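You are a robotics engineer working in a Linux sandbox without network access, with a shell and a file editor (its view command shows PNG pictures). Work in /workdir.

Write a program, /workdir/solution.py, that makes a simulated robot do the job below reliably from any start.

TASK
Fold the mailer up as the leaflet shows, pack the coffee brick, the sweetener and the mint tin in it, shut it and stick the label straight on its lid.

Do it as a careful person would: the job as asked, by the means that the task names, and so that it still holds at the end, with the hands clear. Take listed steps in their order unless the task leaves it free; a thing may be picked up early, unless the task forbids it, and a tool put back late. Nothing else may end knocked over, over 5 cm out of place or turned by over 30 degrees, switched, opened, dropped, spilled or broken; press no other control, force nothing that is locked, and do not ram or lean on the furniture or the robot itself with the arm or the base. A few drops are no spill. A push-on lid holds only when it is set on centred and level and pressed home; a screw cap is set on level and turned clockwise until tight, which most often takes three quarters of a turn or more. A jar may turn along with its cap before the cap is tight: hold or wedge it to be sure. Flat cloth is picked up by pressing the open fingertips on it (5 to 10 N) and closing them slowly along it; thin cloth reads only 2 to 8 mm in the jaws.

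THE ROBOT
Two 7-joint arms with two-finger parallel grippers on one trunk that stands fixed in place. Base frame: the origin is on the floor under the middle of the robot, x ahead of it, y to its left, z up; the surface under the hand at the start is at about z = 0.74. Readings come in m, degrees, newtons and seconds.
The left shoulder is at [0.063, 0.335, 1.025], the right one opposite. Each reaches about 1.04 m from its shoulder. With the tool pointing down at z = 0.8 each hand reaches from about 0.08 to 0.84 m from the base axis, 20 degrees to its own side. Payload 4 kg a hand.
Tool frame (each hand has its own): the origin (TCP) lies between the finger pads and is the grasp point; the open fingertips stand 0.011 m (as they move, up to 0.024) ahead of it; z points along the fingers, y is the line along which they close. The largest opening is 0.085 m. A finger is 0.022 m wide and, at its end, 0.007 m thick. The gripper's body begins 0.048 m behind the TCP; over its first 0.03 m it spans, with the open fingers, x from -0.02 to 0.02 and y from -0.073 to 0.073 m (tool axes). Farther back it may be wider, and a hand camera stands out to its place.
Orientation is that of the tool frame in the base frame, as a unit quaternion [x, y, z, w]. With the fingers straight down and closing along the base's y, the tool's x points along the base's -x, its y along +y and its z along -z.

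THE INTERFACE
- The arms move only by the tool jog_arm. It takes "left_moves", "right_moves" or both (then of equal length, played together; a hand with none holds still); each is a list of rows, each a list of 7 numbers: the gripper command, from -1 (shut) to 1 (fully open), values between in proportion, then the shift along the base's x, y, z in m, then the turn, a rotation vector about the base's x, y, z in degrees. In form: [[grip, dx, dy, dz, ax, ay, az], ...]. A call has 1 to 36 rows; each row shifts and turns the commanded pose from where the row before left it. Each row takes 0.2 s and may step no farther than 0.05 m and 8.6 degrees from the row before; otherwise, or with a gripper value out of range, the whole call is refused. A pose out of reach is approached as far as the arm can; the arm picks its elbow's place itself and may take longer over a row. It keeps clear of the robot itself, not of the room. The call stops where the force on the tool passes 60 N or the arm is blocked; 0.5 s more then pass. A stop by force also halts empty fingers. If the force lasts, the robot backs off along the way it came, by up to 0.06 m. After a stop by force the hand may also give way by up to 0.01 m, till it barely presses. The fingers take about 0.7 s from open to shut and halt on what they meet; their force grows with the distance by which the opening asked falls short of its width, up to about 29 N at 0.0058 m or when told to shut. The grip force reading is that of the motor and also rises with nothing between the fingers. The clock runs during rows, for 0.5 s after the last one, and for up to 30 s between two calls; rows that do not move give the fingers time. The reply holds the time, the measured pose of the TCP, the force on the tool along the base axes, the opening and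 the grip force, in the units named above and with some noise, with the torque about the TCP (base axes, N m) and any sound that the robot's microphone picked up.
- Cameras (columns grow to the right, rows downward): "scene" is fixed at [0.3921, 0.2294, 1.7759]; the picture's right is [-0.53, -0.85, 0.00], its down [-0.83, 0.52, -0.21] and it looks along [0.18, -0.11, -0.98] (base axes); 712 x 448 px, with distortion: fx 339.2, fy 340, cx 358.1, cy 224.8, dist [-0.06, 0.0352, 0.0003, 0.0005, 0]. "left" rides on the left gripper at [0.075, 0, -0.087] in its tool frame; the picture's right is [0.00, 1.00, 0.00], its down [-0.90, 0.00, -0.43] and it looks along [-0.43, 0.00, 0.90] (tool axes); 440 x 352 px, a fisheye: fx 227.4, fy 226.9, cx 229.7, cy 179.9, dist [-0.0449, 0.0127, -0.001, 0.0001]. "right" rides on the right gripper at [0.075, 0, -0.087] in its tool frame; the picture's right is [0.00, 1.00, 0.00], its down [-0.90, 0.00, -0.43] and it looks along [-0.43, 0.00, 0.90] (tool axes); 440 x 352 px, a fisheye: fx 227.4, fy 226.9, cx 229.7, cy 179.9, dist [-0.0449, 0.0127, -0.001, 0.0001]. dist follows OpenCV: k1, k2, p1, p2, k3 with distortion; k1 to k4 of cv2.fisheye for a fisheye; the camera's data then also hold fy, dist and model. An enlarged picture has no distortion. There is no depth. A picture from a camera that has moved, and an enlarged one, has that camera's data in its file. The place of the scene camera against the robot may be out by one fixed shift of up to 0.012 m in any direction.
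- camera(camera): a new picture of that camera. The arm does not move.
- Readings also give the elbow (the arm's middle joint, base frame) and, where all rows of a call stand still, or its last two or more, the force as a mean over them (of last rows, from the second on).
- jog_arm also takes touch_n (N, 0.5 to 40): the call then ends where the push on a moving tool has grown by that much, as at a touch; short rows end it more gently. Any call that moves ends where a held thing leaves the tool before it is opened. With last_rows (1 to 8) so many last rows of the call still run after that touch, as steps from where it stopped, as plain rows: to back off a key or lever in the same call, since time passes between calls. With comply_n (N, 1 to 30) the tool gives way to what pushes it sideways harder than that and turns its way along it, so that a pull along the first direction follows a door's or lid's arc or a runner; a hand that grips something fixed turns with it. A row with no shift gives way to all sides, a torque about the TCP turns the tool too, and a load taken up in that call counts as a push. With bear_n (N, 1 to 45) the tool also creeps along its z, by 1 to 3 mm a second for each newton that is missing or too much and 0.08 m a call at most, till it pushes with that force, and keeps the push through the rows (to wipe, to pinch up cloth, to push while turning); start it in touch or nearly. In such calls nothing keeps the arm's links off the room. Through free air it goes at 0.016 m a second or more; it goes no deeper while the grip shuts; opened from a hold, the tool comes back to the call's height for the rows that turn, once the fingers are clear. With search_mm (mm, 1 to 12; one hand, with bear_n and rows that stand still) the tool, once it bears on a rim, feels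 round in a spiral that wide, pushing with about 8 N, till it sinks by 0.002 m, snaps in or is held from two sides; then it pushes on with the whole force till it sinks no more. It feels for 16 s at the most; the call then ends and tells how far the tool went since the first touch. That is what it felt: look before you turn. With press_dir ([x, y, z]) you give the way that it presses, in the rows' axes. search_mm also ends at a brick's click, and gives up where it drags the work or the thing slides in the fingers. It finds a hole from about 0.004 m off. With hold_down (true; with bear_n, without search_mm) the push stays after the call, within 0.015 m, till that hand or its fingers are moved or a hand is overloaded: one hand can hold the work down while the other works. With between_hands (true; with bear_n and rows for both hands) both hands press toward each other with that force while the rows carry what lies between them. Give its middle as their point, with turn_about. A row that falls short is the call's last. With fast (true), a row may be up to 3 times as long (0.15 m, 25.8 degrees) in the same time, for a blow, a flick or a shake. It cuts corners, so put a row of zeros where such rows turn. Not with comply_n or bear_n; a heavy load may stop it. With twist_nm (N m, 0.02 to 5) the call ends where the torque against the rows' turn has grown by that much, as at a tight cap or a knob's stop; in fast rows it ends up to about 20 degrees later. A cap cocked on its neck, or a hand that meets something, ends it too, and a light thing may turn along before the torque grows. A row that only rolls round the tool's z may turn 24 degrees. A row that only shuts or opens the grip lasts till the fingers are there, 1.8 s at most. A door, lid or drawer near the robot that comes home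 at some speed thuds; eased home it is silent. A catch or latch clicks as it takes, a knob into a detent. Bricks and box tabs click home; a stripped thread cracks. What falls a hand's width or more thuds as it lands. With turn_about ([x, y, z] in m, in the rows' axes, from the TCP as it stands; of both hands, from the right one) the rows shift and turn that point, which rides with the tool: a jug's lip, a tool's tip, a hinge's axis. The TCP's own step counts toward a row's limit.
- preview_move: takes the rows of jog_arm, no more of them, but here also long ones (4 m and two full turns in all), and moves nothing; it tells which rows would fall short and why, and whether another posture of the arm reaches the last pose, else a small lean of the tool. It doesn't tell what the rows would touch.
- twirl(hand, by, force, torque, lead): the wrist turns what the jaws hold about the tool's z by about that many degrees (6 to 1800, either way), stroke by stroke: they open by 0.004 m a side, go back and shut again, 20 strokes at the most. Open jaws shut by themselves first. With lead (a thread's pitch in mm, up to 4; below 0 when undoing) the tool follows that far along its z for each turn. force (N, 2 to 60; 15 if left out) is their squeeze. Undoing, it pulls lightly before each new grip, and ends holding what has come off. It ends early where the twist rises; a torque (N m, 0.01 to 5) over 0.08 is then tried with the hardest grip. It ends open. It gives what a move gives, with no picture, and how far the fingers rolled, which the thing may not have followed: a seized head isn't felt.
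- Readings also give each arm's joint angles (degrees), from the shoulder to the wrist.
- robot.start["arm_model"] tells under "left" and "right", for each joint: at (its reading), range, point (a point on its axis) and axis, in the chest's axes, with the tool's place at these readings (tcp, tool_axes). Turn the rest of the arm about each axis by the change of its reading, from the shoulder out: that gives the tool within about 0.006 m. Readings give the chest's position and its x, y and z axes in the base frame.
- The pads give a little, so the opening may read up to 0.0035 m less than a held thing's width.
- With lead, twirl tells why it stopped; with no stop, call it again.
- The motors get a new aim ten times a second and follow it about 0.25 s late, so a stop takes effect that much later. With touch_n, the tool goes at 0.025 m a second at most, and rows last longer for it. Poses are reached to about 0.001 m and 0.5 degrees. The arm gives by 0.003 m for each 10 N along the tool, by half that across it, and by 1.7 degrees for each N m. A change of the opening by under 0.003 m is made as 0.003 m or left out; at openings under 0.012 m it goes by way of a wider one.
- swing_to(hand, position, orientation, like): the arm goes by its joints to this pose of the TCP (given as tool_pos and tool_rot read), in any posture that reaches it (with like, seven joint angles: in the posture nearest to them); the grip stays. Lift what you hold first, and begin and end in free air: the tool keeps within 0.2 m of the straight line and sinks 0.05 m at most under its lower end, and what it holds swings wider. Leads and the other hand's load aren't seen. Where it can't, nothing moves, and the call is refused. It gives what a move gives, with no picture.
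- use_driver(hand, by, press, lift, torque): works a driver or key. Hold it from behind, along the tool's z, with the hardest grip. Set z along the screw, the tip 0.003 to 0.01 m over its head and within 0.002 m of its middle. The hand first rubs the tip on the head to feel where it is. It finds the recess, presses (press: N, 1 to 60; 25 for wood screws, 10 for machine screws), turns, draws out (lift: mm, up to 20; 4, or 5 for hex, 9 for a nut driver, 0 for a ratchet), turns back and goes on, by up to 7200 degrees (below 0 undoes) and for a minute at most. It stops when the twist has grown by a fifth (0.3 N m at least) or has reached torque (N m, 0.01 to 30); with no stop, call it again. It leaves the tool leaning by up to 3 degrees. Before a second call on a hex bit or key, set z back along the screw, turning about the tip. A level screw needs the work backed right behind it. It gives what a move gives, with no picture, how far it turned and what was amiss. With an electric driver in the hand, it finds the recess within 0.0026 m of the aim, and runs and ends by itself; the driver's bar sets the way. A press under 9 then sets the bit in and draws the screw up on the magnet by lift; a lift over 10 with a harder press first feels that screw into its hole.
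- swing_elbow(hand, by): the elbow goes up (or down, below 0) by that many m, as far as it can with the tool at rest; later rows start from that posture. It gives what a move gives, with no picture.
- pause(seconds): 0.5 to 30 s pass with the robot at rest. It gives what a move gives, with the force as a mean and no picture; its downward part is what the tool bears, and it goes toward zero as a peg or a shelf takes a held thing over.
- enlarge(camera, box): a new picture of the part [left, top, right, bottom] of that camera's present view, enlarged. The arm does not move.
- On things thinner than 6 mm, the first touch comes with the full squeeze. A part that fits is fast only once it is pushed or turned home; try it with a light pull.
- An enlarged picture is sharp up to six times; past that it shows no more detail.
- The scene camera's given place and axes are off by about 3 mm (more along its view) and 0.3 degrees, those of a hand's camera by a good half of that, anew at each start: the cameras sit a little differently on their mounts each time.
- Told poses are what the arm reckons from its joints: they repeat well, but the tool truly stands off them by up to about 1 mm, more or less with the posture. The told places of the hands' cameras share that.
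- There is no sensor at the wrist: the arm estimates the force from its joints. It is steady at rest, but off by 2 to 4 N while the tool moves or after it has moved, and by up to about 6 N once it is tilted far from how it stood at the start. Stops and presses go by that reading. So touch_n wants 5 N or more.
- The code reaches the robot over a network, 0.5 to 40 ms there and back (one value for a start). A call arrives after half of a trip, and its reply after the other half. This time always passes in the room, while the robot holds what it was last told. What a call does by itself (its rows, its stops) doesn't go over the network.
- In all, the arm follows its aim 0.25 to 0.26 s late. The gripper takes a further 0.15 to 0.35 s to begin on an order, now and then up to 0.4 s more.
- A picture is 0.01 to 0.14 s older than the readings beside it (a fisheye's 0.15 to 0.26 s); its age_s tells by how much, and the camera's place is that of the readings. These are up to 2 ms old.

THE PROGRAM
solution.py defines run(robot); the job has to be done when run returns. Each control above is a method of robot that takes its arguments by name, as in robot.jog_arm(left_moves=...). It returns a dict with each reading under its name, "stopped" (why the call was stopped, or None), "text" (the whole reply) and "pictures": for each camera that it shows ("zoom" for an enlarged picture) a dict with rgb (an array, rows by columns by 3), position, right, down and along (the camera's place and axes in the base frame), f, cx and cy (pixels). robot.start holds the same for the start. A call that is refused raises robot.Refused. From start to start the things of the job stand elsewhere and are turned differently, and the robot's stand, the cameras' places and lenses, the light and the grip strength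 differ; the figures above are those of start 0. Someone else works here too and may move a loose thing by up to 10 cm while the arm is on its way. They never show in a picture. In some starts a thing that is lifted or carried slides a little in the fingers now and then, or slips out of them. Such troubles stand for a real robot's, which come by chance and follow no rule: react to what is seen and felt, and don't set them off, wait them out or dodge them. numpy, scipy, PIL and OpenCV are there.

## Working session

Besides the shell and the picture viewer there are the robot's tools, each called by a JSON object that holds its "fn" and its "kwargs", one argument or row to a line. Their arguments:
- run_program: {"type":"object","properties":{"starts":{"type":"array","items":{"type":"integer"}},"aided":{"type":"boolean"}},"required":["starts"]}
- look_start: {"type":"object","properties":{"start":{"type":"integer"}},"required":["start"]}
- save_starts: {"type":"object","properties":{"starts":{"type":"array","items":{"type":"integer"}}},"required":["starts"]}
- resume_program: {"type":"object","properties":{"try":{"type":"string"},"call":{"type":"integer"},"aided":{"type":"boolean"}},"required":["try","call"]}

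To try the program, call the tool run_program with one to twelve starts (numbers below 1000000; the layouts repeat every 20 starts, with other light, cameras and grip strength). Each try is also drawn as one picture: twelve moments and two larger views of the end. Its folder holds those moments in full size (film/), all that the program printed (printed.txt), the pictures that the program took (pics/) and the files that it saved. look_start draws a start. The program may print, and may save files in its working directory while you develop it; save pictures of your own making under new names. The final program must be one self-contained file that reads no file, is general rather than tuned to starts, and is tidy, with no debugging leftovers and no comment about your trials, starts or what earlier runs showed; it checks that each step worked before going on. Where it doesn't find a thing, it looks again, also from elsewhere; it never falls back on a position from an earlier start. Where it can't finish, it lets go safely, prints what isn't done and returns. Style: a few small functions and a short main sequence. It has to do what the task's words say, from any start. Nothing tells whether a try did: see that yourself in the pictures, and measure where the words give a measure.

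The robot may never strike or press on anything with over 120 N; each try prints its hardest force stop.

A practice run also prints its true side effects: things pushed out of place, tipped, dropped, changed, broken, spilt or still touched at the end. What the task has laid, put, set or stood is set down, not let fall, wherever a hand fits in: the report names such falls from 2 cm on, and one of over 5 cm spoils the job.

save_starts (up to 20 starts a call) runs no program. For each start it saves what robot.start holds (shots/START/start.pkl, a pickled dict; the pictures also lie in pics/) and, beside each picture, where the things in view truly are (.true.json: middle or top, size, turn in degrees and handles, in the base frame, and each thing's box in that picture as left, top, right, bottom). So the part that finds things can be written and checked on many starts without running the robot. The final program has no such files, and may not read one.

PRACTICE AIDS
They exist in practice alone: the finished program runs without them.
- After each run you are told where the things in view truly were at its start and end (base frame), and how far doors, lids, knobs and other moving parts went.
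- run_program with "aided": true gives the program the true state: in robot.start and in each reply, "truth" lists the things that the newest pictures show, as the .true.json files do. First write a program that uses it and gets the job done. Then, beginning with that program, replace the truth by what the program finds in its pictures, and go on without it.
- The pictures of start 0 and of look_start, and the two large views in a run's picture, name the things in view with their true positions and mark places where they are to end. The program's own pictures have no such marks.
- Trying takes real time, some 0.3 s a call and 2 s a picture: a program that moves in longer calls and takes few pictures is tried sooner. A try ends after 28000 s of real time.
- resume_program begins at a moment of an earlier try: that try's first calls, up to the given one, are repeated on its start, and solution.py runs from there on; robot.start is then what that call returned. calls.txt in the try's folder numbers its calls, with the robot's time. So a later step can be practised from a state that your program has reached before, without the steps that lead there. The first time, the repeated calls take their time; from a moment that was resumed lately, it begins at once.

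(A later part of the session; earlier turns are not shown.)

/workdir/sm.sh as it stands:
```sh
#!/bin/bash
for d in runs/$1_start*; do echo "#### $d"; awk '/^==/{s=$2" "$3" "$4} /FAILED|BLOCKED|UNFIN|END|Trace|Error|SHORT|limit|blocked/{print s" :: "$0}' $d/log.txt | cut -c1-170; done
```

{"fn": "run_program", "kwargs": {
  "starts": [20,21,26,27,30,31,32,34],
  "aided": true
}}

```text
start 20: the program ran to its end; ended at 77 s after 64 calls; force stops 0; side effects: none; picture: runs/088_start20/film.png
truly, at the start (base frame, m): mailer middle [0.476, 0.003, 0.741], turned -96.0 degrees; coffee brick middle [0.489, 0.33, 0.751], turned -136.0 degrees; mailer inside top [0.48, 0.003, 0.743], turned -96.0 degrees; sweetener middle [0.625, 0.252, 0.75], turned -131.0 degrees; mint tin middle [0.842, 0.274, 0.75], turned -68.0 degrees; label middle [0.725, -0.243, 0.815], turned -113.0 degrees; mailer right outer wall middle [0.462, -0.134, 0.741], turned to 0.0 degrees (shut 90.0, open 0.0); mailer right wall top middle [0.458, -0.171, 0.741], turned to 0.0 degrees (shut 90.0, open 0.0); mailer right front ear middle [0.363, -0.115, 0.741], turned to -0.0 degrees (shut 90.0, open 0.0); mailer left inner wall middle [0.499, 0.215, 0.741], turned to 0.0 degrees (shut 90.0, open 0.0); mailer right back ear middle [0.562, -0.136, 0.741], turned to 0.0 degrees (shut 90.0, open 0.0); mailer right inner wall middle [0.454, -0.209, 0.741], turned to 0.0 degrees (shut 90.0, open 0.0); mailer front wall middle [0.376, 0.014, 0.741], turned to 0.0 degrees (shut 90.0, open 0.0); mailer left wall top middle [0.495, 0.178, 0.741], turned to 0.0 degrees (shut 90.0, open 0.0); mailer back wall middle [0.577, -0.007, 0.741], turned to -0.0 degrees (shut 90.0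, open 0.0); mailer left outer wall middle [0.491, 0.141, 0.741], turned to 0.0 degrees (shut 90.0, open 0.0)
truly, at the end (base frame, m): mailer middle [0.497, -0.01, 0.742], turned -90.0 degrees; coffee brick middle [0.489, 0.33, 0.751], turned -136.0 degrees; mailer inside top [0.501, -0.01, 0.743], turned -90.0 degrees; sweetener middle [0.625, 0.252, 0.75], turned -131.0 degrees; mint tin middle [0.842, 0.274, 0.75], turned -68.0 degrees; label middle [0.725, -0.243, 0.815], turned -113.0 degrees; purple coffee capsule middle [0.495, -0.47, 0.762], turned -90.0 degrees; green coffee capsule middle [0.495, -0.555, 0.762], turned 71.0 degrees; green coffee capsule middle [0.58, -0.47, 0.762], turned -23.0 degrees; mailer right inner wall middle [0.497, -0.223, 0.742], turned to -0.0 degrees (shut 90.0, open 0.0); mailer left inner wall middle [0.497, 0.204, 0.742], turned to 0.0 degrees (shut 90.0, open 0.0); mailer right wall top middle [0.497, -0.185, 0.742], turned to 0.0 degrees (shut 90.0, open 0.0); purple coffee capsule middle [0.58, -0.555, 0.762], turned 4.0 degrees; mailer left wall top middle [0.497, 0.166, 0.742], turned to 0.1 degrees (shut 90.0, open 0.0); mailer right front ear middle [0.397, -0.14, 0.742], turned to 0.0 degrees (shut 90.0, open 0.0); mailer right outer wall middle [0.497, -0.148, 0.742], turned to 0.0 degrees (shut 90.0, open 0.0)
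truly, parts that move: mailer right outer wall turns from 90 (shut) to 0 (open) degrees: 0 at the start, 0 to 0 on the way, 0 at the end; mailer right wall top turns from 90 (shut) to 0 (open) degrees: 0 at the start, 0 to 0 on the way, 0 at the end; mailer right front ear turns from 90 (shut) to 0 (open) degrees: -0 at the start, -0 to -0 on the way, 0 at the end; mailer left inner wall turns from 90 (shut) to 0 (open) degrees: 0 at the start, 0 to 0 on the way, 0 at the end; mailer right back ear turns from 90 (shut) to 0 (open) degrees: 0 at the start, 0 to 0.2 on the way, 0.2 at the end; mailer right inner wall turns from 90 (shut) to 0 (open) degrees: 0 at the start, 0 to 0 on the way, -0 at the end; mailer front wall turns from 90 (shut) to 0 (open) degrees: 0 at the start, 0 to 0 on the way, 0 at the end; mailer left wall top turns from 90 (shut) to 0 (open) degrees: 0 at the start, 0 to 0.1 on the way, 0.1 at the end

start 21: the program ran to its end; ended at 581 s after 277 calls; force stops 0; side effects: none; picture: runs/088_start21/film.png
truly, at the start (base frame, m): mailer middle [0.513, 0.11, 0.741], turned -106.0 degrees; coffee brick middle [0.446, 0.427, 0.751], turned -35.0 degrees; mailer inside top [0.517, 0.109, 0.743], turned -106.0 degrees; sweetener middle [0.729, 0.345, 0.75], turned -164.0 degrees; mint tin middle [0.746, 0.262, 0.75], turned 165.0 degrees; label middle [0.672, -0.302, 0.815], turned -76.0 degrees; mailer right inner wall middle [0.454, -0.095, 0.741], turned to 0.0 degrees (shut 90.0, open 0.0); mailer right wall top middle [0.465, -0.059, 0.741], turned to 0.0 degrees (shut 90.0, open 0.0); mailer right back ear middle [0.573, -0.043, 0.741], turned to 0.0 degrees (shut 90.0, open 0.0); mailer right outer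 wall middle [0.475, -0.022, 0.741], turned to 0.0 degrees (shut 90.0, open 0.0); mailer right lid wing middle [0.674, -0.059, 0.741], turned to 0.0 degrees (shut 90.0, open 0.0); label feeder middle [0.706, -0.293, 0.777], turned -76.0 degrees; mailer right front ear middle [0.382, 0.013, 0.741], turned to -0.0 degrees (shut 90.0, open 0.0); mailer back wall middle [0.611, 0.082, 0.741], turned to -0.0 degrees (shut 90.0, open 0.0); mailer left inner wall middle [0.573, 0.315, 0.741], turned to 0.0 degrees (shut 90.0, open 0.0); mailer lid middle [0.706, 0.054, 0.741], turned to -0.0 degrees (shut 90.0, open 0.0)
truly, at the end (base frame, m): mailer middle [0.511, 0.031, 0.741], turned -90.0 degrees; coffee brick middle [0.515, 0.084, 0.754], turned -2.0 degrees; mailer inside top [0.515, 0.031, 0.743], turned -90.0 degrees; sweetener middle [0.514, 0.032, 0.753], turned -180.0 degrees; mint tin middle [0.508, -0.017, 0.753], turned 148.0 degrees; label middle [0.672, -0.302, 0.815], turned -76.0 degrees; purple coffee capsule middle [0.445, -0.42, 0.762], turned -90.0 degrees; green coffee capsule middle [0.445, -0.505, 0.762], turned 71.0 degrees; green coffee capsule middle [0.53, -0.42, 0.762], turned -23.0 degrees; purple coffee capsule middle [0.53, -0.505, 0.762], turned 4.0 degrees; mailer left lid wing middle [0.554, 0.123, 0.877], turned to 89.1 degrees (shut 90.0, open 0.0); mailer left wall top middle [0.511, 0.131, 0.81], turned to 91.4 degrees (shut 90.0, open 0.0); spacer sleeve middle [0.455, -0.59, 0.756], turned -90.0 degrees; mailer left outer wall middle [0.511, 0.134, 0.776], turned to 89.6 degrees (shut 90.0, open 0.0); mailer left inner wall middle [0.511, 0.127, 0.776], turned to 88.0 degrees (shut 90.0, open 0.0); tower knob middle [0.455,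 -0.66, 0.761], turned -90.0 degrees
truly, parts that move: mailer right inner wall turns from 90 (shut) to 0 (open) degrees: 0 at the start, 0 to 123.4 on the way, 90.2 at the end; mailer right wall top turns from 90 (shut) to 0 (open) degrees: 0 at the start, 0 to 93 on the way, 89.2 at the end; mailer right back ear turns from 90 (shut) to 0 (open) degrees: 0 at the start, -23.4 to 120.2 on the way, 89.6 at the end; mailer right outer wall turns from 90 (shut) to 0 (open) degrees: 0 at the start, 0 to 90.4 on the way, 89.6 at the end; mailer right lid wing turns from 90 (shut) to 0 (open) degrees: 0 at the start, -1.4 to 103.7 on the way, 89.3 at the end; mailer right front ear turns from 90 (shut) to 0 (open) degrees: -0 at the start, -32.5 to 159.5 on the way, 89.6 at the end; mailer back wall turns from 90 (shut) to 0 (open) degrees: -0 at the start, -0.1 to 147.6 on the way, 89.2 at the end; mailer left inner wall turns from 90 (shut) to 0 (open) degrees: 0 at the start, 0 to 121.9 on the way, 88 at the end

start 26: the program ran to its end; ended at 694 s after 318 calls; force stops 0; side effects: none; picture: runs/088_start26/film.png
truly, at the start (base frame, m): mailer middle [0.575, 0.086, 0.741], turned -95.0 degrees; coffee brick middle [0.444, 0.364, 0.751], turned -23.0 degrees; mailer inside top [0.579, 0.086, 0.743], turned -95.0 degrees; sweetener middle [0.742, 0.302, 0.75], turned -155.0 degrees; mint tin middle [0.841, 0.355, 0.75], turned -6.0 degrees; label middle [0.677, -0.259, 0.815], turned -128.0 degrees; mailer left inner wall middle [0.593, 0.299, 0.741], turned to 0.0 degrees (shut 90.0, open 0.0); mailer left wall top middle [0.59, 0.261, 0.741], turned to 0.0 degrees (shut 90.0, open 0.0); mailer left front ear middle [0.487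, 0.224, 0.741], turned to -0.0 degrees (shut 90.0, open 0.0); mailer left outer wall middle [0.587, 0.224, 0.741], turned to 0.0 degrees (shut 90.0, open 0.0); mailer right front ear middle [0.465, -0.035, 0.741], turned to -0.0 degrees (shut 90.0, open 0.0); mailer left back ear middle [0.685, 0.207, 0.741], turned to 0.0 degrees (shut 90.0, open 0.0); mailer front wall middle [0.475, 0.095, 0.741], turned to 0.0 degrees (shut 90.0, open 0.0); mailer right outer wall middle [0.563, -0.051, 0.741], turned to 0.0 degrees (shut 90.0, open 0.0); mailer right wall top middle [0.56, -0.089, 0.741], turned to 0.0 degrees (shut 90.0, open 0.0); mailer right inner wall middle [0.557, -0.126, 0.741], turned to 0.0 degrees (shut 90.0, open 0.0)
truly, at the end (base frame, m): mailer middle [0.511, 0.03, 0.741], turned -90.0 degrees; coffee brick middle [0.514, 0.088, 0.754], turned 176.0 degrees; mailer inside top [0.515, 0.03, 0.743], turned -90.0 degrees; sweetener middle [0.515, 0.02, 0.753], turned 180.0 degrees; mint tin middle [0.49, 0.091, 0.776], turned -65.0 degrees; label middle [0.677, -0.259, 0.815], turned -128.0 degrees; purple coffee capsule middle [0.495, -0.42, 0.762], turned -90.0 degrees; green coffee capsule middle [0.495, -0.505, 0.762], turned 71.0 degrees; green coffee capsule middle [0.58, -0.42, 0.762], turned -23.0 degrees; mailer left lid wing middle [0.554, 0.122, 0.877], turned to 89.7 degrees (shut 90.0, open 0.0); purple coffee capsule middle [0.58, -0.505, 0.762], turned 4.0 degrees; mailer left wall top middle [0.511, 0.131, 0.81], turned to 92.0 degrees (shut 90.0, open 0.0); spacer sleeve middle [0.505, -0.59, 0.756], turned -90.0 degrees; mailer left outer wall middle [0.511, 0.134, 0.776], turned to 89.6 degrees (shut 90.0, open 0.0); mailer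 left inner wall middle [0.511, 0.127, 0.776], turned to 87.4 degrees (shut 90.0, open 0.0); mailer tuck flap middle [0.553, 0.03, 0.953], turned to 65.8 degrees (shut 90.0, open 0.0)
truly, parts that move: mailer left inner wall turns from 90 (shut) to 0 (open) degrees: 0 at the start, 0 to 122.9 on the way, 87.4 at the end; mailer left wall top turns from 90 (shut) to 0 (open) degrees: 0 at the start, -28.6 to 94.1 on the way, 92 at the end; mailer left front ear turns from 90 (shut) to 0 (open) degrees: -0 at the start, -24.8 to 172 on the way, 89.6 at the end; mailer left outer wall turns from 90 (shut) to 0 (open) degrees: 0 at the start, -9.9 to 90.4 on the way, 89.6 at the end; mailer right front ear turns from 90 (shut) to 0 (open) degrees: -0 at the start, -24.8 to 159.1 on the way, 89.6 at the end; mailer left back ear turns from 90 (shut) to 0 (open) degrees: 0 at the start, -21.1 to 121.5 on the way, 89.6 at the end; mailer front wall turns from 90 (shut) to 0 (open) degrees: 0 at the start, 0 to 100.6 on the way, 90.1 at the end; mailer right outer wall turns from 90 (shut) to 0 (open) degrees: 0 at the start, 0 to 90.4 on the way, 89.7 at the end

start 27: the program ran to its end; ended at 603 s after 269 calls; force stops 0; side effects: none; picture: runs/088_start27/film.png
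truly, at the start (base frame, m): mailer middle [0.43, 0.059, 0.741], turned -118.0 degrees; coffee brick middle [0.428, 0.335, 0.751], turned -3.0 degrees; mailer inside top [0.434, 0.057, 0.743], turned -118.0 degrees; sweetener middle [0.671, 0.26, 0.75], turned 130.0 degrees; mint tin middle [0.305, 0.292, 0.75], turned -102.0 degrees; label middle [0.606, -0.358, 0.815], turned -65.0 degrees; mailer left inner wall middle [0.531, 0.246, 0.741], turned to 0.0 degrees (shut 90.0, open 0.0); mailer left wall top middle [0.514, 0.213, 0.741], turned to 0.0 degrees (shut 90.0, open 0.0); mailer right back ear middle [0.456, -0.103, 0.741], turned to 0.0 degrees (shut 90.0, open 0.0); mailer right wall top middle [0.346, -0.096, 0.741], turned to 0.0 degrees (shut 90.0, open 0.0); mailer right outer wall middle [0.364, -0.063, 0.741], turned to 0.0 degrees (shut 90.0, open 0.0); mailer left outer wall middle [0.496, 0.18, 0.741], turned to 0.0 degrees (shut 90.0, open 0.0); mailer left front ear middle [0.404, 0.22, 0.741], turned to -0.0 degrees (shut 90.0, open 0.0); mailer right lid wing middle [0.551, -0.141, 0.741], turned to 0.0 degrees (shut 90.0, open 0.0); mailer right inner wall middle [0.329, -0.129, 0.741], turned to 0.0 degrees (shut 90.0, open 0.0); mailer back wall middle [0.519, 0.011, 0.741], turned to -0.0 degrees (shut 90.0, open 0.0)
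truly, at the end (base frame, m): mailer middle [0.542, 0.022, 0.741], turned -74.0 degrees; coffee brick middle [0.533, 0.076, 0.754], turned -167.0 degrees; mailer inside top [0.545, 0.023, 0.743], turned -74.0 degrees; sweetener middle [0.543, 0.028, 0.753], turned -166.0 degrees; mint tin middle [0.549, -0.021, 0.753], turned -61.0 degrees; label middle [0.606, -0.358, 0.815], turned -65.0 degrees; purple coffee capsule middle [0.395, -0.47, 0.762], turned -90.0 degrees; green coffee capsule middle [0.48, -0.47, 0.762], turned -23.0 degrees; green coffee capsule middle [0.395, -0.555, 0.762], turned 71.0 degrees; purple coffee capsule middle [0.48, -0.555, 0.762], turned 4.0 degrees; mailer left lid wing middle [0.558, 0.123, 0.877], turned to 89.2 degrees (shut 90.0, open 0.0); label feeder middle [0.638, -0.343, 0.777], turned -65.0 degrees; mailer left wall top middle [0.514, 0.119, 0.811], turned to 77.5 degrees (shut 90.0, open 0.0); pod tier middle [0.61, -0.5, 0.755], turned -90.0 degrees; spacer sleeve middle [0.405, -0.64, 0.756], turned -90.0 degrees; mailer left outer wall middle [0.513, 0.122, 0.776], turned to 89.7 degrees (shut 90.0, open 0.0)
truly, parts that move: mailer left inner wall turns from 90 (shut) to 0 (open) degrees: 0 at the start, 0 to 124.2 on the way, 101.8 at the end; mailer left wall top turns from 90 (shut) to 0 (open) degrees: 0 at the start, -0.8 to 80.8 on the way, 77.5 at the end; mailer right back ear turns from 90 (shut) to 0 (open) degrees: 0 at the start, -21.1 to 119.1 on the way, 89.6 at the end; mailer right wall top turns from 90 (shut) to 0 (open) degrees: 0 at the start, 0 to 91.7 on the way, 88.6 at the end; mailer right outer wall turns from 90 (shut) to 0 (open) degrees: 0 at the start, 0 to 90.4 on the way, 89.6 at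 the end; mailer left outer wall turns from 90 (shut) to 0 (open) degrees: 0 at the start, -5.8 to 90.4 on the way, 89.7 at the end; mailer left front ear turns from 90 (shut) to 0 (open) degrees: -0 at the start, -30 to 162.8 on the way, 89.6 at the end; mailer right lid wing turns from 90 (shut) to 0 (open) degrees: 0 at the start, -1.4 to 145.7 on the way, 85.8 at the end

start 30: the program ran to its end; ended at 301 s after 139 calls; force stops 0; side effects: none; picture: runs/088_start30/film.png
truly, at the start (base frame, m): mailer middle [0.392, -0.036, 0.741], turned -110.0 degrees; coffee brick middle [0.385, 0.29, 0.751], turned 59.0 degrees; mailer inside top [0.396, -0.037, 0.743], turned -110.0 degrees; sweetener middle [0.285, 0.239, 0.75], turned -110.0 degrees; mint tin middle [0.595, 0.134, 0.75], turned -101.0 degrees; label middle [0.574, -0.349, 0.815], turned -76.0 degrees; mailer left inner wall middle [0.466, 0.164, 0.741], turned to 0.0 degrees (shut 90.0, open 0.0); mailer left wall top middle [0.453, 0.129, 0.741], turned to 0.0 degrees (shut 90.0, open 0.0); mailer right lid wing middle [0.54, -0.217, 0.741], turned to 0.0 degrees (shut 90.0, open 0.0); mailer right back ear middle [0.44, -0.192, 0.741], turned to 0.0 degrees (shut 90.0, open 0.0); mailer lid middle [0.58, -0.106, 0.741], turned to -0.0 degrees (shut 90.0, open 0.0); mailer left outer wall middle [0.44, 0.094, 0.741], turned to 0.0 degrees (shut 90.0, open 0.0); mailer back wall middle [0.487, -0.071, 0.741], turned to -0.0 degrees (shut 90.0, open 0.0); label feeder middle [0.608, -0.34, 0.777], turned -76.0 degrees; mailer left front ear middle [0.344, 0.121, 0.741], turned to -0.0 degrees (shut 90.0, open 0.0); mailer tuck flap middle [0.67, -0.139, 0.741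], turned to -0.0 degrees (shut 90.0, open 0.0)
truly, at the end (base frame, m): mailer middle [0.472, 0.032, 0.741], turned -88.0 degrees; coffee brick middle [0.385, 0.29, 0.751], turned 59.0 degrees; mailer inside top [0.476, 0.032, 0.743], turned -88.0 degrees; sweetener middle [0.285, 0.239, 0.75], turned -110.0 degrees; mint tin middle [0.591, 0.151, 0.751], turned -111.0 degrees; label middle [0.574, -0.349, 0.815], turned -76.0 degrees; green coffee capsule middle [0.43, -0.52, 0.762], turned -23.0 degrees; purple coffee capsule middle [0.345, -0.52, 0.762], turned -90.0 degrees; mailer left lid wing middle [0.551, 0.153, 0.876], turned to 0.3 degrees (shut 90.0, open 0.0); mailer left inner wall middle [0.466, 0.245, 0.742], turned to 0.5 degrees (shut 90.0, open 0.0); label feeder middle [0.608, -0.34, 0.777], turned -76.0 degrees; mailer left front ear middle [0.386, 0.155, 0.774], turned to -31.3 degrees (shut 90.0, open 0.0); mailer left wall top middle [0.467, 0.208, 0.742], turned to -0.6 degrees (shut 90.0, open 0.0); purple coffee capsule middle [0.43, -0.605, 0.762], turned 4.0 degrees; green coffee capsule middle [0.345, -0.605, 0.762], turned 71.0 degrees; mailer right wall top middle [0.477, -0.114, 0.799], turned to 40.2 degrees (shut 90.0, open 0.0)
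truly, parts that move: mailer left inner wall turns from 90 (shut) to 0 (open) degrees: 0 at the start, 0 to 4.9 on the way, 0.5 at the end; mailer left wall top turns from 90 (shut) to 0 (open) degrees: 0 at the start, -0.7 to 3.4 on the way, -0.6 at the end; mailer right lid wing turns from 90 (shut) to 0 (open) degrees: 0 at the start, 0 to 21.3 on the way, 21.3 at the end; mailer right back ear turns from 90 (shut) to 0 (open) degrees: 0 at the start, -23.6 to 121.6 on the way, 84.4 at the end; mailer lid turns from 90 (shut) to 0 (open) degrees: -0 at the start, -1.3 to 5.9 on the way, -1.3 at the end; mailer left outer wall turns from 90 (shut) to 0 (open) degrees: 0 at the start, -8.5 to 0.3 on the way, 0.2 at the end; mailer back wall turns from 90 (shut) to 0 (open) degrees: -0 at the start, -0.1 to 147.7 on the way, 84 at the end; mailer left front ear turns from 90 (shut) to 0 (open) degrees: -0 at the start, -31.5 to 0.1 on the way, -31.3 at the end

start 31: the program ran to its end; ended at 383 s after 165 calls; force stops 0; side effects: none; picture: runs/088_start31/film.png
truly, at the start (base frame, m): mailer middle [0.423, -0.017, 0.741], turned -101.0 degrees; coffee brick middle [0.761, 0.093, 0.751], turned 120.0 degrees; mailer inside top [0.427, -0.018, 0.743], turned -101.0 degrees; sweetener middle [0.578, 0.277, 0.75], turned 146.0 degrees; mint tin middle [0.627, 0.154, 0.75], turned -29.0 degrees; label middle [0.38, -0.428, 0.815], turned -95.0 degrees; mailer right back ear middle [0.496, -0.164, 0.741], turned to 0.0 degrees (shut 90.0, open 0.0); mailer right lid wing middle [0.598, -0.172, 0.741], turned to 0.0 degrees (shut 90.0, open 0.0); mailer back wall middle [0.523, -0.037, 0.741], turned to -0.0 degrees (shut 90.0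, open 0.0); mailer right outer wall middle [0.397, -0.152, 0.741], turned to 0.0 degrees (shut 90.0, open 0.0); mailer right wall top middle [0.389, -0.189, 0.741], turned to 0.0 degrees (shut 90.0, open 0.0); mailer lid middle [0.62, -0.056, 0.741], turned to -0.0 degrees (shut 90.0, open 0.0); mailer left inner wall middle [0.465, 0.192, 0.741], turned to 0.0 degrees (shut 90.0, open 0.0); mailer right inner wall middle [0.382, -0.226, 0.741], turned to 0.0 degrees (shut 90.0, open 0.0); mailer left wall top middle [0.458, 0.156, 0.741], turned to 0.0 degrees (shut 90.0, open 0.0); mailer left outer wall middle [0.45, 0.119, 0.741], turned to 0.0 degrees (shut 90.0, open 0.0)
truly, at the end (base frame, m): mailer middle [0.501, -0.052, 0.741], turned -89.0 degrees; coffee brick middle [0.761, 0.093, 0.751], turned 120.0 degrees; mailer inside top [0.505, -0.052, 0.743], turned -89.0 degrees; sweetener middle [0.578, 0.277, 0.75], turned 146.0 degrees; mint tin middle [0.627, 0.154, 0.75], turned -29.0 degrees; label middle [0.38, -0.428, 0.815], turned -95.0 degrees; label feeder middle [0.415, -0.431, 0.777], turned -95.0 degrees; mailer right lid wing middle [0.558, -0.162, 0.877], turned to 45.6 degrees (shut 90.0, open 0.0); purple coffee capsule middle [0.395, -0.57, 0.762], turned -90.0 degrees; mailer right inner wall middle [0.505, -0.266, 0.742], turned to -0.1 degrees (shut 90.0, open 0.0); green coffee capsule middle [0.48, -0.57, 0.762], turned -23.0 degrees; mailer right wall top middle [0.504, -0.228, 0.742], turned to 0.3 degrees (shut 90.0, open 0.0); mailer right front ear middle [0.466, -0.154, 0.775], turned to 88.2 degrees (shut 90.0, open 0.0); mailer right outer wall middle [0.504, -0.19, 0.742], turned to 0.0 degrees (shut 90.0, open 0.0); mailer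 right back ear middle [0.543, -0.163, 0.776], turned to 68.4 degrees (shut 90.0, open 0.0); mailer tuck flap middle [0.568, -0.051, 0.969], turned to 21.5 degrees (shut 90.0, open 0.0)
truly, parts that move: mailer right back ear turns from 90 (shut) to 0 (open) degrees: 0 at the start, -23 to 119.8 on the way, 68.4 at the end; mailer right lid wing turns from 90 (shut) to 0 (open) degrees: 0 at the start, 0 to 63.6 on the way, 45.6 at the end; mailer back wall turns from 90 (shut) to 0 (open) degrees: -0 at the start, -0.1 to 147.5 on the way, 87.4 at the end; mailer right outer wall turns from 90 (shut) to 0 (open) degrees: 0 at the start, 0 to 0.2 on the way, 0 at the end; mailer right wall top turns from 90 (shut) to 0 (open) degrees: 0 at the start, 0 to 0.4 on the way, 0.3 at the end; mailer lid turns from 90 (shut) to 0 (open) degrees: -0 at the start, -0.4 to 6.1 on the way, -0.4 at the end; mailer left inner wall turns from 90 (shut) to 0 (open) degrees: 0 at the start, 0 to 3.1 on the way, 0.5 at the end; mailer right inner wall turns from 90 (shut) to 0 (open) degrees: 0 at the start, -0.1 to 0 on the way, -0.1 at the end

start 32: the program ran to its end; ended at 660 s after 308 calls; force stops 0; side effects: parcel coffee was dropped, not set down; coffee brick was let fall 9 cm into its place; picture: runs/088_start32/film.png
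truly, at the start (base frame, m): mailer middle [0.539, 0.102, 0.741], turned -83.0 degrees; coffee brick middle [0.475, 0.422, 0.751], turned 156.0 degrees; mailer inside top [0.543, 0.102, 0.743], turned -83.0 degrees; sweetener middle [0.728, 0.353, 0.75], turned -139.0 degrees; mint tin middle [0.823, 0.344, 0.75], turned -29.0 degrees; label middle [0.71, -0.226, 0.815], turned -93.0 degrees; mailer left inner wall middle [0.513, 0.313, 0.741], turned to 0.0 degrees (shut 90.0, open 0.0); mailer left wall top middle [0.518, 0.276, 0.741], turned to 0.0 degrees (shut 90.0, open 0.0); mailer right front ear middle [0.455, -0.039, 0.741], turned to -0.0 degrees (shut 90.0, open 0.0); mailer left outer wall middle [0.522, 0.239, 0.741], turned to 0.0 degrees (shut 90.0, open 0.0); mailer right wall top middle [0.56, -0.073, 0.741], turned to 0.0 degrees (shut 90.0, open 0.0); mailer right outer wall middle [0.555, -0.035, 0.741], turned to 0.0 degrees (shut 90.0, open 0.0); mailer right inner wall middle [0.564, -0.11, 0.741], turned to 0.0 degrees (shut 90.0, open 0.0); mailer left front ear middle [0.424, 0.219, 0.741], turned to -0.0 degrees (shut 90.0, open 0.0); mailer left back ear middle [0.622, 0.243, 0.741], turned to 0.0 degrees (shut 90.0, open 0.0); mailer front wall middle [0.439, 0.09, 0.741], turned to 0.0 degrees (shut 90.0, open 0.0)
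truly, at the end (base frame, m): mailer middle [0.514, 0.014, 0.741], turned -89.0 degrees; label middle [0.52, 0.009, 0.821], turned -90.0 degrees; purple coffee capsule middle [0.495, -0.42, 0.762], turned -90.0 degrees; green coffee capsule middle [0.495, -0.505, 0.762], turned 71.0 degrees; green coffee capsule middle [0.58, -0.42, 0.762], turned -23.0 degrees; purple coffee capsule middle [0.58, -0.505, 0.762], turned 4.0 degrees; spacer sleeve middle [0.505, -0.59, 0.756], turned -90.0 degrees; mailer left wall top middle [0.512, 0.114, 0.811], turned to 89.7 degrees (shut 90.0, open 0.0); mailer left lid wing middle [0.51, 0.106, 0.794], turned to 89.0 degrees (shut 90.0, open 0.0); mailer left outer wall middle [0.512, 0.117, 0.776], turned to 89.6 degrees (shut 90.0, open 0.0); mailer right wall top middle [0.515, -0.087, 0.811], turned to 74.8 degrees (shut 90.0, open 0.0); mailer left inner wall middle [0.512, 0.11, 0.777], turned to 89.7 degrees (shut 90.0, open 0.0); tower knob middle [0.505, -0.66, 0.761], turned -90.0 degrees; mailer right lid wing middle [0.512, -0.079, 0.794], turned to 89.0 degrees (shut 90.0, open 0.0); mailer right outer wall middle [0.515, -0.09, 0.776], turned to 89.8 degrees (shut 90.0, open 0.0); mailer right inner wall middle [0.515, -0.083, 0.778], turned to 104.4 degrees (shut 90.0, open 0.0)
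truly, parts that move: mailer left inner wall turns from 90 (shut) to 0 (open) degrees: 0 at the start, 0 to 119.2 on the way, 89.7 at the end; mailer left wall top turns from 90 (shut) to 0 (open) degrees: 0 at the start, -0.7 to 93.2 on the way, 89.7 at the end; mailer right front ear turns from 90 (shut) to 0 (open) degrees: -0 at the start, -24.6 to 160.3 on the way, 89.6 at the end; mailer left outer wall turns from 90 (shut) to 0 (open) degrees: 0 at the start, -6.5 to 90.4 on the way, 89.6 at the end; mailer right wall top turns from 90 (shut) to 0 (open) degrees: 0 at the start, 0 to 79.4 on the way, 74.8 at the end; mailer right outer wall turns from 90 (shut) to 0 (open) degrees: 0 at the start, 0 to 90.4 on the way, 89.8 at the end; mailer right inner wall turns from 90 (shut) to 0 (open) degrees: 0 at the start, 0 to 115.4 on the way, 104.4 at the end; mailer left front ear turns from 90 (shut) to 0 (open) degrees: -0 at the start, -24.6 to 164.4 on the way, 89.6 at the end

start 34: the program ran to its end; ended at 313 s after 136 calls; force stops 0; side effects: none; picture: runs/088_start34/film.png
truly, at the start (base frame, m): mailer middle [0.535, -0.013, 0.741], turned -98.0 degrees; coffee brick middle [0.692, 0.211, 0.751], turned 171.0 degrees; mailer inside top [0.538, -0.013, 0.743], turned -98.0 degrees; sweetener middle [0.598, 0.31, 0.75], turned -71.0 degrees; mint tin middle [0.791, 0.166, 0.75], turned -62.0 degrees; label middle [0.656, -0.392, 0.815], turned -70.0 degrees; mailer left inner wall middle [0.563, 0.199, 0.741], turned to 0.0 degrees (shut 90.0, open 0.0); mailer left wall top middle [0.558, 0.162, 0.741], turned to 0.0 degrees (shut 90.0, open 0.0); mailer left front ear middle [0.453, 0.129, 0.741], turned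 to -0.0 degrees (shut 90.0, open 0.0); mailer left outer wall middle [0.553, 0.124, 0.741], turned to 0.0 degrees (shut 90.0, open 0.0); mailer right inner wall middle [0.506, -0.224, 0.741], turned to 0.0 degrees (shut 90.0, open 0.0); mailer right wall top middle [0.511, -0.187, 0.741], turned to 0.0 degrees (shut 90.0, open 0.0); mailer right outer wall middle [0.516, -0.149, 0.741], turned to 0.0 degrees (shut 90.0, open 0.0); mailer left back ear middle [0.651, 0.103, 0.741], turned to 0.0 degrees (shut 90.0, open 0.0); mailer right front ear middle [0.418, -0.128, 0.741], turned to -0.0 degrees (shut 90.0, open 0.0); mailer right back ear middle [0.616, -0.155, 0.741], turned to 0.0 degrees (shut 90.0, open 0.0)
truly, at the end (base frame, m): mailer middle [0.503, -0.037, 0.742], turned -89.0 degrees; coffee brick middle [0.692, 0.211, 0.751], turned 171.0 degrees; mailer inside top [0.507, -0.037, 0.743], turned -89.0 degrees; sweetener middle [0.598, 0.31, 0.75], turned -71.0 degrees; mint tin middle [0.791, 0.166, 0.75], turned -62.0 degrees; label middle [0.656, -0.392, 0.815], turned -70.0 degrees; purple coffee capsule middle [0.495, -0.52, 0.762], turned -90.0 degrees; mailer right wall top middle [0.507, -0.183, 0.8], turned to -24.0 degrees (shut 90.0, open 0.0); mailer right inner wall middle [0.506, -0.154, 0.814], turned to 127.0 degrees (shut 90.0, open 0.0); mailer right lid wing middle [0.574, -0.137, 0.879], turned to 69.5 degrees (shut 90.0, open 0.0); green coffee capsule middle [0.58, -0.52, 0.762], turned -23.0 degrees; mailer right outer wall middle [0.506, -0.16, 0.77], turned to 54.9 degrees (shut 90.0, open 0.0); mailer right front ear middle [0.469, -0.139, 0.775], turned to 88.3 degrees (shut 90.0, open 0.0); green coffee capsule middle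 [0.495, -0.605, 0.762], turned 71.0 degrees; mailer left inner wall middle [0.498, 0.176, 0.742], turned to 0.5 degrees (shut 90.0, open 0.0); mailer right back ear middle [0.549, -0.14, 0.78], turned to 83.1 degrees (shut 90.0, open 0.0)
truly, parts that move: mailer left inner wall turns from 90 (shut) to 0 (open) degrees: 0 at the start, 0 to 3.7 on the way, 0.5 at the end; mailer left wall top turns from 90 (shut) to 0 (open) degrees: 0 at the start, -0.8 to 2.7 on the way, -0.7 at the end; mailer left front ear turns from 90 (shut) to 0 (open) degrees: -0 at the start, -31.9 to -0 on the way, -31.6 at the end; mailer left outer wall turns from 90 (shut) to 0 (open) degrees: 0 at the start, -6.2 to 0.3 on the way, 0.2 at the end; mailer right inner wall turns from 90 (shut) to 0 (open) degrees: 0 at the start, 0 to 149.8 on the way, 127 at the end; mailer right wall top turns from 90 (shut) to 0 (open) degrees: 0 at the start, -90.2 to 15.3 on the way, -24 at the end; mailer right outer wall turns from 90 (shut) to 0 (open) degrees: 0 at the start, 0 to 85 on the way, 54.9 at the end; mailer left back ear turns from 90 (shut) to 0 (open) degrees: 0 at the start, -28.2 to 0.2 on the way, -26.7 at the end
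```

```bash
cd /workdir; ./sm.sh 088 | cut -c1-230
```

```text
#### runs/088_start20
2 crease_front_wall #16 ::    TEXT #24 left hand SHORT: row 1 (row 1: joint 1 at its end; short by 0.011 m and 0.0 degrees)
2 crease_front_wall #16 ::    TEXT #25 left hand SHORT: row 1 (row 1: joint 1 at its end; short by 0.021 m and 1.0 degrees)
2 crease_front_wall #16 ::    TEXT #26 left hand SHORT: row 1 (row 1: joint 1 at its end; short by 0.032 m and 1.0 degrees)
2 crease_front_wall #16 ::    TEXT #27 left hand SHORT: row 1 (row 1: joint 1 at its end; short by 0.024 m and 1.0 degrees)
2 crease_front_wall #16 ::    TEXT #28 left hand SHORT: row 1 (row 1: joint 1 at its end; short by 0.022 m and 1.0 degrees)
2 crease_front_wall #16 ::    TEXT #29 left hand SHORT: row 1 (row 1: joint 1 at its end; short by 0.019 m and 1.0 degrees)
2 crease_front_wall #16 ::    TEXT #30 left hand SHORT: row 1 (row 1: joint 1 at its end; short by 0.04 m and 2.0 degrees)
2 crease_front_wall #16 ::    TEXT #31 left hand SHORT: row 1 (row 1: joint 1 at its end; short by 0.027 m and 1.0 degrees)
2 crease_front_wall #16 ::    TEXT #32 left hand SHORT: row 1 (row 1: joint 1 at its end; short by 0.026 m and 1.0 degrees)
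2 crease_front_wall #16 ::   BLOCKED out of reach l 29,-145,61 e-0,0,0 F-1,2,2 o0.0 j175,-66,95,115,70,75,-109 | r 0,44,9 e0,0,0 F-0,4,29 o0.0 j10,55,-12,89,-44,38,-72
2 crease_front_wall #49 ::    TEXT #50 left hand SHORT: row 10 (row 10: joint 1 at its end; short by 0.019 m and 6.0 degrees)
2 crease_front_wall #49 ::    TEXT #51 left hand SHORT: row 1 (row 1: joint 1 at its end; short by 0.022 m and 7.0 degrees)
2 crease_front_wall #49 ::    TEXT #52 left hand SHORT: row 1 (row 1: joint 1 at its end; short by 0.022 m and 7.0 degrees)
2 crease_front_wall #49 ::    TEXT #53 left hand SHORT: row 1 (row 1: joint 1 at its end; short by 0.022 m and 7.0 degrees)
2 crease_front_wall #49 ::    TEXT #54 left hand SHORT: row 1 (row 1: joint 1 at its end; short by 0.021 m and 6.0 degrees)
2 crease_front_wall #49 ::    TEXT #55 left hand SHORT: row 1 (row 1: joint 1 at its end; short by 0.021 m and 6.0 degrees)
2 crease_front_wall #49 ::    TEXT #56 left hand SHORT: row 1 (row 1: joint 1 at its end; short by 0.021 m and 6.0 degrees)
2 crease_front_wall #49 ::    TEXT #57 left hand SHORT: row 1 (row 1: joint 1 at its end; short by 0.021 m and 6.0 degrees)
2 crease_front_wall #49 ::    TEXT #58 left hand SHORT: row 1 (row 1: joint 1 at its end; short by 0.02 m and 6.0 degrees)
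2 crease_front_wall #49 ::   BLOCKED out of reach l 46,-117,111 e-0,0,0 F1,3,2 o0.0 j175,-60,94,106,63,78,-110 | r 30,46,115 e0,0,0 F-0,3,1 o0.0 j-1,45,-20,88,-29,50,-85
2 crease_front_wall #64 :: UNFINISHED debug tries
#### runs/088_start21
14 fold_ears left ::   BLOCKED the hold on the mailer is lost l 229,-30,129 e-1,0,-1 F0,-1,2 o0.0 j38,25,39,112,-20,50,-79 | r 55,-6,110 e0,-1,-5 F-0,0,-0 o0.0 j-18,50,-6
25 fold_wing right ::    TEXT #245 right hand SHORT: row 26 (row 26: joint 6, 7 at its end; short by 0.007 m and 7.0 degrees)
25 fold_wing right ::    TEXT #246 right hand SHORT: row 1 (row 1: joint 6, 7 at its end; short by 0.004 m and 4.0 degrees)
25 fold_wing right ::    TEXT #247 right hand SHORT: row 1 (row 1: joint 6, 7 at its end; short by 0.004 m and 4.0 degrees)
25 fold_wing right ::    TEXT #248 right hand SHORT: row 1 (row 1: joint 6, 7 at its end; short by 0.004 m and 4.0 degrees)
25 fold_wing right ::    TEXT #249 right hand SHORT: row 1 (row 1: joint 6, 7 at its end; short by 0.003 m and 3.0 degrees)
25 fold_wing right ::    TEXT #250 right hand SHORT: row 1 (row 1: joint 6, 7 at its end; short by 0.003 m and 3.0 degrees)
25 fold_wing right ::    TEXT #251 right hand SHORT: row 1 (row 1: joint 6, 7 at its end; short by 0.003 m and 3.0 degrees)
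25 fold_wing right ::    TEXT #252 right hand SHORT: row 1 (row 1: joint 6, 7 at its end; short by 0.006 m and 6.0 degrees)
25 fold_wing right ::    TEXT #253 right hand SHORT: row 1 (row 1: joint 6, 7 at its end; short by 0.005 m and 5.0 degrees)
25 fold_wing right ::   BLOCKED out of reach l 104,-16,62 e-0,0,0 F4,-2,30 o63.1 j21,42,29,110,-67,58,-38 | r 407,-113,262 e0,0,0 F1,1,-0 o0.0 j39,64,129,106,128,-117,-17
25 fold_wing right ::    TEXT #254 right hand SHORT: row 1 (row 1: joint 6, 7 at its end; short by 0.008 m and 0.0 degrees)
25 fold_wing right ::    TEXT #255 right hand SHORT: row 1 (row 1: joint 6, 7 at its end; short by 0.018 m and 0.0 degrees)
25 fold_wing right ::    TEXT #257 right hand SHORT: row 2 (row 2: joint 6, 7 at its end; short by 0.002 m and 5.0 degrees)
25 fold_wing right ::    TEXT #258 right hand SHORT: row 1 (row 1: joint 6, 7 at its end; short by 0.002 m and 5.0 degrees)
25 fold_wing right ::    TEXT #259 right hand SHORT: row 1 (row 1: joint 6, 7 at its end; short by 0.002 m and 5.0 degrees)
25 fold_wing right ::    TEXT #260 right hand SHORT: row 1 (row 1: joint 6, 7 at its end; short by 0.003 m and 5.0 degrees)
25 fold_wing right ::    TEXT #261 right hand SHORT: row 1 (row 1: joint 6, 7 at its end; short by 0.003 m and 5.0 degrees)
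25 fold_wing right ::    TEXT #262 right hand SHORT: row 1 (row 1: joint 6, 7 at its end; short by 0.003 m and 5.0 degrees)
25 fold_wing right ::    TEXT #263 right hand SHORT: row 1 (row 1: joint 6, 7 at its end; short by 0.003 m and 5.0 degrees)
25 fold_wing right ::    TEXT #264 right hand SHORT: row 1 (row 1: joint 6, 7 at its end; short by 0.003 m and 4.0 degrees)
25 fold_wing right ::    TEXT #265 right hand SHORT: row 1 (row 1: joint 6, 7 at its end; short by 0.003 m and 4.0 degrees)
25 fold_wing right ::    TEXT #267 right hand SHORT: row 1 (row 1: joint 6, 7 at its end; short by 0.006 m and 0.0 degrees)
25 fold_wing right ::    TEXT #268 right hand SHORT: row 1 (row 1: joint 6, 7 at its end; short by 0.014 m and 1.0 degrees)
25 fold_wing right ::    TEXT #269 right hand SHORT: row 2 (row 2: joint 6, 7 at its end; short by 0.005 m and 4.0 degrees)
25 fold_wing right ::    TEXT #270 right hand SHORT: row 1 (row 1: joint 6, 7 at its end; short by 0.005 m and 4.0 degrees)
25 fold_wing right ::    TEXT #271 right hand SHORT: row 1 (row 1: joint 6, 7 at its end; short by 0.006 m and 4.0 degrees)
25 fold_wing right ::    TEXT #272 right hand SHORT: row 1 (row 1: joint 6, 7 at its end; short by 0.006 m and 4.0 degrees)
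25 fold_wing right ::    TEXT #273 right hand SHORT: row 1 (row 1: joint 6, 7 at its end; short by 0.005 m and 4.0 degrees)
25 fold_wing right ::    TEXT #274 right hand SHORT: row 1 (row 1: joint 6, 7 at its end; short by 0.006 m and 4.0 degrees)
25 fold_wing right ::    TEXT #275 right hand SHORT: row 1 (row 1: joint 6, 7 at its end; short by 0.006 m and 4.0 degrees)
25 fold_wing right ::    TEXT #276 right hand SHORT: row 1 (row 1: joint 6, 7 at its end; short by 0.006 m and 4.0 degrees)
25 fold_wing right ::    TEXT #277 right hand SHORT: row 1 (row 1: joint 6, 7 at its end; short by 0.007 m and 4.0 degrees)
25 fold_wing right :: UNFINISHED out of reach
#### runs/088_start26
18 roll_inner_wall left ::   FAILED
19 pack coffee ::   FAILED
22 place_for_lid #240 ::   FAILED
25 fold_wing right ::    TEXT #286 right hand SHORT: row 26 (row 26: joint 6, 7 at its end; short by 0.007 m and 6.0 degrees)
25 fold_wing right ::    TEXT #287 right hand SHORT: row 1 (row 1: joint 6, 7 at its end; short by 0.007 m and 6.0 degrees)
25 fold_wing right ::    TEXT #288 right hand SHORT: row 1 (row 1: joint 6, 7 at its end; short by 0.006 m and 6.0 degrees)
25 fold_wing right ::    TEXT #289 right hand SHORT: row 1 (row 1: joint 6, 7 at its end; short by 0.006 m and 6.0 degrees)
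25 fold_wing right ::    TEXT #290 right hand SHORT: row 1 (row 1: joint 6, 7 at its end; short by 0.005 m and 6.0 degrees)
25 fold_wing right ::    TEXT #291 right hand SHORT: row 1 (row 1: joint 6, 7 at its end; short by 0.005 m and 6.0 degrees)
25 fold_wing right ::    TEXT #292 right hand SHORT: row 1 (row 1: joint 6, 7 at its end; short by 0.005 m and 6.0 degrees)
25 fold_wing right ::    TEXT #293 right hand SHORT: row 1 (row 1: joint 6, 7 at its end; short by 0.005 m and 6.0 degrees)
25 fold_wing right ::    TEXT #294 right hand SHORT: row 1 (row 1: joint 6, 7 at its end; short by 0.005 m and 5.0 degrees)
25 fold_wing right ::   BLOCKED out of reach l 102,-15,64 e-0,0,0 F6,-2,30 o65.0 j21,41,28,110,-68,57,-38 | r 402,-115,263 e0,0,0 F-1,1,-2 o0.0 j39,63,128,106,128,-117,-1
25 fold_wing right ::    TEXT #295 right hand SHORT: row 1 (row 1: joint 6, 7 at its end; short by 0.008 m and 0.0 degrees)
25 fold_wing right ::    TEXT #296 right hand SHORT: row 1 (row 1: joint 6, 7 at its end; short by 0.018 m and 0.0 degrees)
25 fold_wing right ::    TEXT #298 right hand SHORT: row 2 (row 2: joint 6, 7 at its end; short by 0.003 m and 5.0 degrees)
25 fold_wing right ::    TEXT #299 right hand SHORT: row 1 (row 1: joint 6, 7 at its end; short by 0.002 m and 5.0 degrees)
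25 fold_wing right ::    TEXT #300 right hand SHORT: row 1 (row 1: joint 6, 7 at its end; short by 0.003 m and 5.0 degrees)
25 fold_wing right ::    TEXT #301 right hand SHORT: row 1 (row 1: joint 6, 7 at its end; short by 0.003 m and 5.0 degrees)
25 fold_wing right ::    TEXT #302 right hand SHORT: row 1 (row 1: joint 6, 7 at its end; short by 0.003 m and 5.0 degrees)
25 fold_wing right ::    TEXT #303 right hand SHORT: row 1 (row 1: joint 6, 7 at its end; short by 0.004 m and 4.0 degrees)
25 fold_wing right ::    TEXT #304 right hand SHORT: row 1 (row 1: joint 6, 7 at its end; short by 0.004 m and 4.0 degrees)
25 fold_wing right ::    TEXT #305 right hand SHORT: row 1 (row 1: joint 6, 7 at its end; short by 0.004 m and 4.0 degrees)
25 fold_wing right ::    TEXT #306 right hand SHORT: row 1 (row 1: joint 6, 7 at its end; short by 0.004 m and 4.0 degrees)
25 fold_wing right ::    TEXT #308 right hand SHORT: row 1 (row 1: joint 6, 7 at its end; short by 0.006 m and 0.0 degrees)
25 fold_wing right ::    TEXT #309 right hand SHORT: row 1 (row 1: joint 6, 7 at its end; short by 0.014 m and 0.0 degrees)
25 fold_wing right ::    TEXT #310 right hand SHORT: row 2 (row 2: joint 6, 7 at its end; short by 0.006 m and 4.0 degrees)
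25 fold_wing right ::    TEXT #311 right hand SHORT: row 1 (row 1: joint 6, 7 at its end; short by 0.006 m and 4.0 degrees)
25 fold_wing right ::    TEXT #312 right hand SHORT: row 1 (row 1: joint 6, 7 at its end; short by 0.006 m and 4.0 degrees)
25 fold_wing right ::    TEXT #313 right hand SHORT: row 1 (row 1: joint 6, 7 at its end; short by 0.006 m and 4.0 degrees)
25 fold_wing right ::    TEXT #314 right hand SHORT: row 1 (row 1: joint 6, 7 at its end; short by 0.006 m and 4.0 degrees)
25 fold_wing right ::    TEXT #315 right hand SHORT: row 1 (row 1: joint 6, 7 at its end; short by 0.007 m and 4.0 degrees)
25 fold_wing right ::    TEXT #316 right hand SHORT: row 1 (row 1: joint 6, 7 at its end; short by 0.007 m and 3.0 degrees)
25 fold_wing right ::    TEXT #317 right hand SHORT: row 1 (row 1: joint 6, 7 at its end; short by 0.007 m and 3.0 degrees)
25 fold_wing right ::    TEXT #318 right hand SHORT: row 1 (row 1: joint 6, 7 at its end; short by 0.007 m and 3.0 degrees)
25 fold_wing right :: UNFINISHED out of reach
#### runs/088_start27
4 crease_flap #34 ::   BLOCKED the hold on the mailer is lost l 50,180,114 e-0,-0,-1 F-3,-1,2 o0.0 j22,46,19,83,-57,63,-64 | r 44,335,131 e-1,-0,1 F-0,-0,0 o0.0 j9,64,-12
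4 crease_flap #34 ::    TEXT #37 right hand SHORT: row 6 (row 6: joint 4 at its end; short by 0.021 m and 0.0 degrees)
4 crease_flap #34 ::    TEXT #38 right hand SHORT: row 1 (row 1: joint 4 at its end; short by 0.031 m and 1.0 degrees)
4 crease_flap #34 ::    TEXT #39 right hand SHORT: row 1 (row 1: joint 4 at its end; short by 0.018 m and 1.0 degrees)
4 crease_flap #34 ::    TEXT #40 right hand SHORT: row 1 (row 1: joint 4 at its end; short by 0.04 m and 1.0 degrees)
14 fold_ears left ::   BLOCKED the hold on the mailer is lost l 229,-30,129 e-1,-0,-1 F-2,-0,2 o0.0 j37,24,28,111,-15,49,-93 | r 55,-10,110 e-0,-5,-4 F0,-1,1 o0.0 j-25,51
25 fold_wing right ::   BLOCKED the hold on the mailer is lost l 103,-20,44 e0,-0,0 F-2,-1,1 o60.3 j20,43,26,110,-68,56,-37 | r 220,-20,190 e0,0,-0 F-1,1,-0 o0.0 j-43,34,
25 fold_wing right ::    TEXT #249 right hand SHORT: row 26 (row 26: joint 6, 7 at its end; short by 0.005 m and 6.0 degrees)
25 fold_wing right ::    TEXT #250 right hand SHORT: row 1 (row 1: joint 6, 7 at its end; short by 0.003 m and 4.0 degrees)
25 fold_wing right ::    TEXT #251 right hand SHORT: row 1 (row 1: joint 6, 7 at its end; short by 0.003 m and 4.0 degrees)
25 fold_wing right ::    TEXT #252 right hand SHORT: row 1 (row 1: joint 6, 7 at its end; short by 0.002 m and 4.0 degrees)
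25 fold_wing right ::    TEXT #253 right hand SHORT: row 1 (row 1: joint 6, 7 at its end; short by 0.002 m and 4.0 degrees)
25 fold_wing right ::    TEXT #254 right hand SHORT: row 1 (row 1: joint 6, 7 at its end; short by 0.002 m and 4.0 degrees)
25 fold_wing right ::    TEXT #255 right hand SHORT: row 1 (row 1: joint 6, 7 at its end; short by 0.002 m and 3.0 degrees)
25 fold_wing right ::    TEXT #256 right hand SHORT: row 1 (row 1: joint 6, 7 at its end; short by 0.002 m and 3.0 degrees)
25 fold_wing right ::    TEXT #257 right hand SHORT: row 1 (row 1: joint 6, 7 at its end; short by 0.002 m and 3.0 degrees)
25 fold_wing right ::    TEXT #259 right hand SHORT: row 1 (row 1: joint 6, 7 at its end; short by 0.006 m and 0.0 degrees)
25 fold_wing right ::    TEXT #260 right hand SHORT: row 1 (row 1: joint 6, 7 at its end; short by 0.014 m and 0.0 degrees)
25 fold_wing right ::    TEXT #261 right hand SHORT: row 2 (row 2: joint 6, 7 at its end; short by 0.003 m and 6.0 degrees)
25 fold_wing right ::    TEXT #262 right hand SHORT: row 1 (row 1: joint 6, 7 at its end; short by 0.003 m and 6.0 degrees)
25 fold_wing right ::    TEXT #263 right hand SHORT: row 1 (row 1: joint 6, 7 at its end; short by 0.003 m and 5.0 degrees)
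25 fold_wing right ::    TEXT #264 right hand SHORT: row 1 (row 1: joint 6, 7 at its end; short by 0.003 m and 5.0 degrees)
25 fold_wing right ::    TEXT #265 right hand SHORT: row 1 (row 1: joint 6, 7 at its end; short by 0.003 m and 5.0 degrees)
25 fold_wing right ::    TEXT #266 right hand SHORT: row 1 (row 1: joint 6, 7 at its end; short by 0.003 m and 5.0 degrees)
25 fold_wing right ::    TEXT #267 right hand SHORT: row 1 (row 1: joint 6, 7 at its end; short by 0.003 m and 5.0 degrees)
25 fold_wing right ::    TEXT #268 right hand SHORT: row 1 (row 1: joint 6, 7 at its end; short by 0.003 m and 5.0 degrees)
25 fold_wing right ::    TEXT #269 right hand SHORT: row 1 (row 1: joint 6, 7 at its end; short by 0.004 m and 4.0 degrees)
25 fold_wing right :: UNFINISHED out of reach
#### runs/088_start30
12 roll_inner_wall right ::   FAILED
12 roll_inner_wall right ::   BLOCKED the mailer does not show l 56,-5,116 e1,-0,1 F-3,1,1 o0.0 j-18,38,-40,110,-13,31,-95 | r 410,-89,271 e0,-0,1 F-2,1,1 o70.5 j-29,7,-2
12 place_for_side right :: UNFINISHED debug tries
#### runs/088_start31
4 crease_flap #34 ::   BLOCKED the hold on the mailer is lost l 50,180,115 e0,0,0 F-2,-0,-1 o0.0 j-0,47,-26,85,-23,43,-90 | r 45,334,130 e0,-1,0 F0,0,-0 o0.0 j5,63,-22,35
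4 crease_flap #34 ::    TEXT #37 right hand SHORT: row 7 (row 7: joint 4 at its end; short by 0.021 m and 0.0 degrees)
4 crease_flap #34 ::    TEXT #38 right hand SHORT: row 1 (row 1: joint 4 at its end; short by 0.034 m and 1.0 degrees)
12 roll_inner_wall right ::   FAILED
12 roll_inner_wall right ::   FAILED
12 place_for_side right :: UNFINISHED debug tries
#### runs/088_start32
14 fold_ears left ::   BLOCKED the hold on the mailer is lost l 230,-31,130 e-0,-1,-0 F-0,5,3 o0.0 j46,32,55,108,-32,57,-68 | r 51,-11,108 e-4,-6,-7 F1,0,-0 o0.0 j-16,52,
19 pack coffee ::   FAILED
19 pack coffee ::   FAILED
30 press_label #302 :: END t=660
#### runs/088_start34
12 roll_inner_wall right ::   FAILED
12 roll_inner_wall right ::   BLOCKED the mailer does not show l 55,-5,114 e-0,0,-1 F-2,-0,1 o0.0 j8,36,-15,102,-34,37,-84 | r 334,-121,257 e0,0,0 F-1,0,-0 o84.2 j61,22,9
12 place_for_side right :: UNFINISHED debug tries
```

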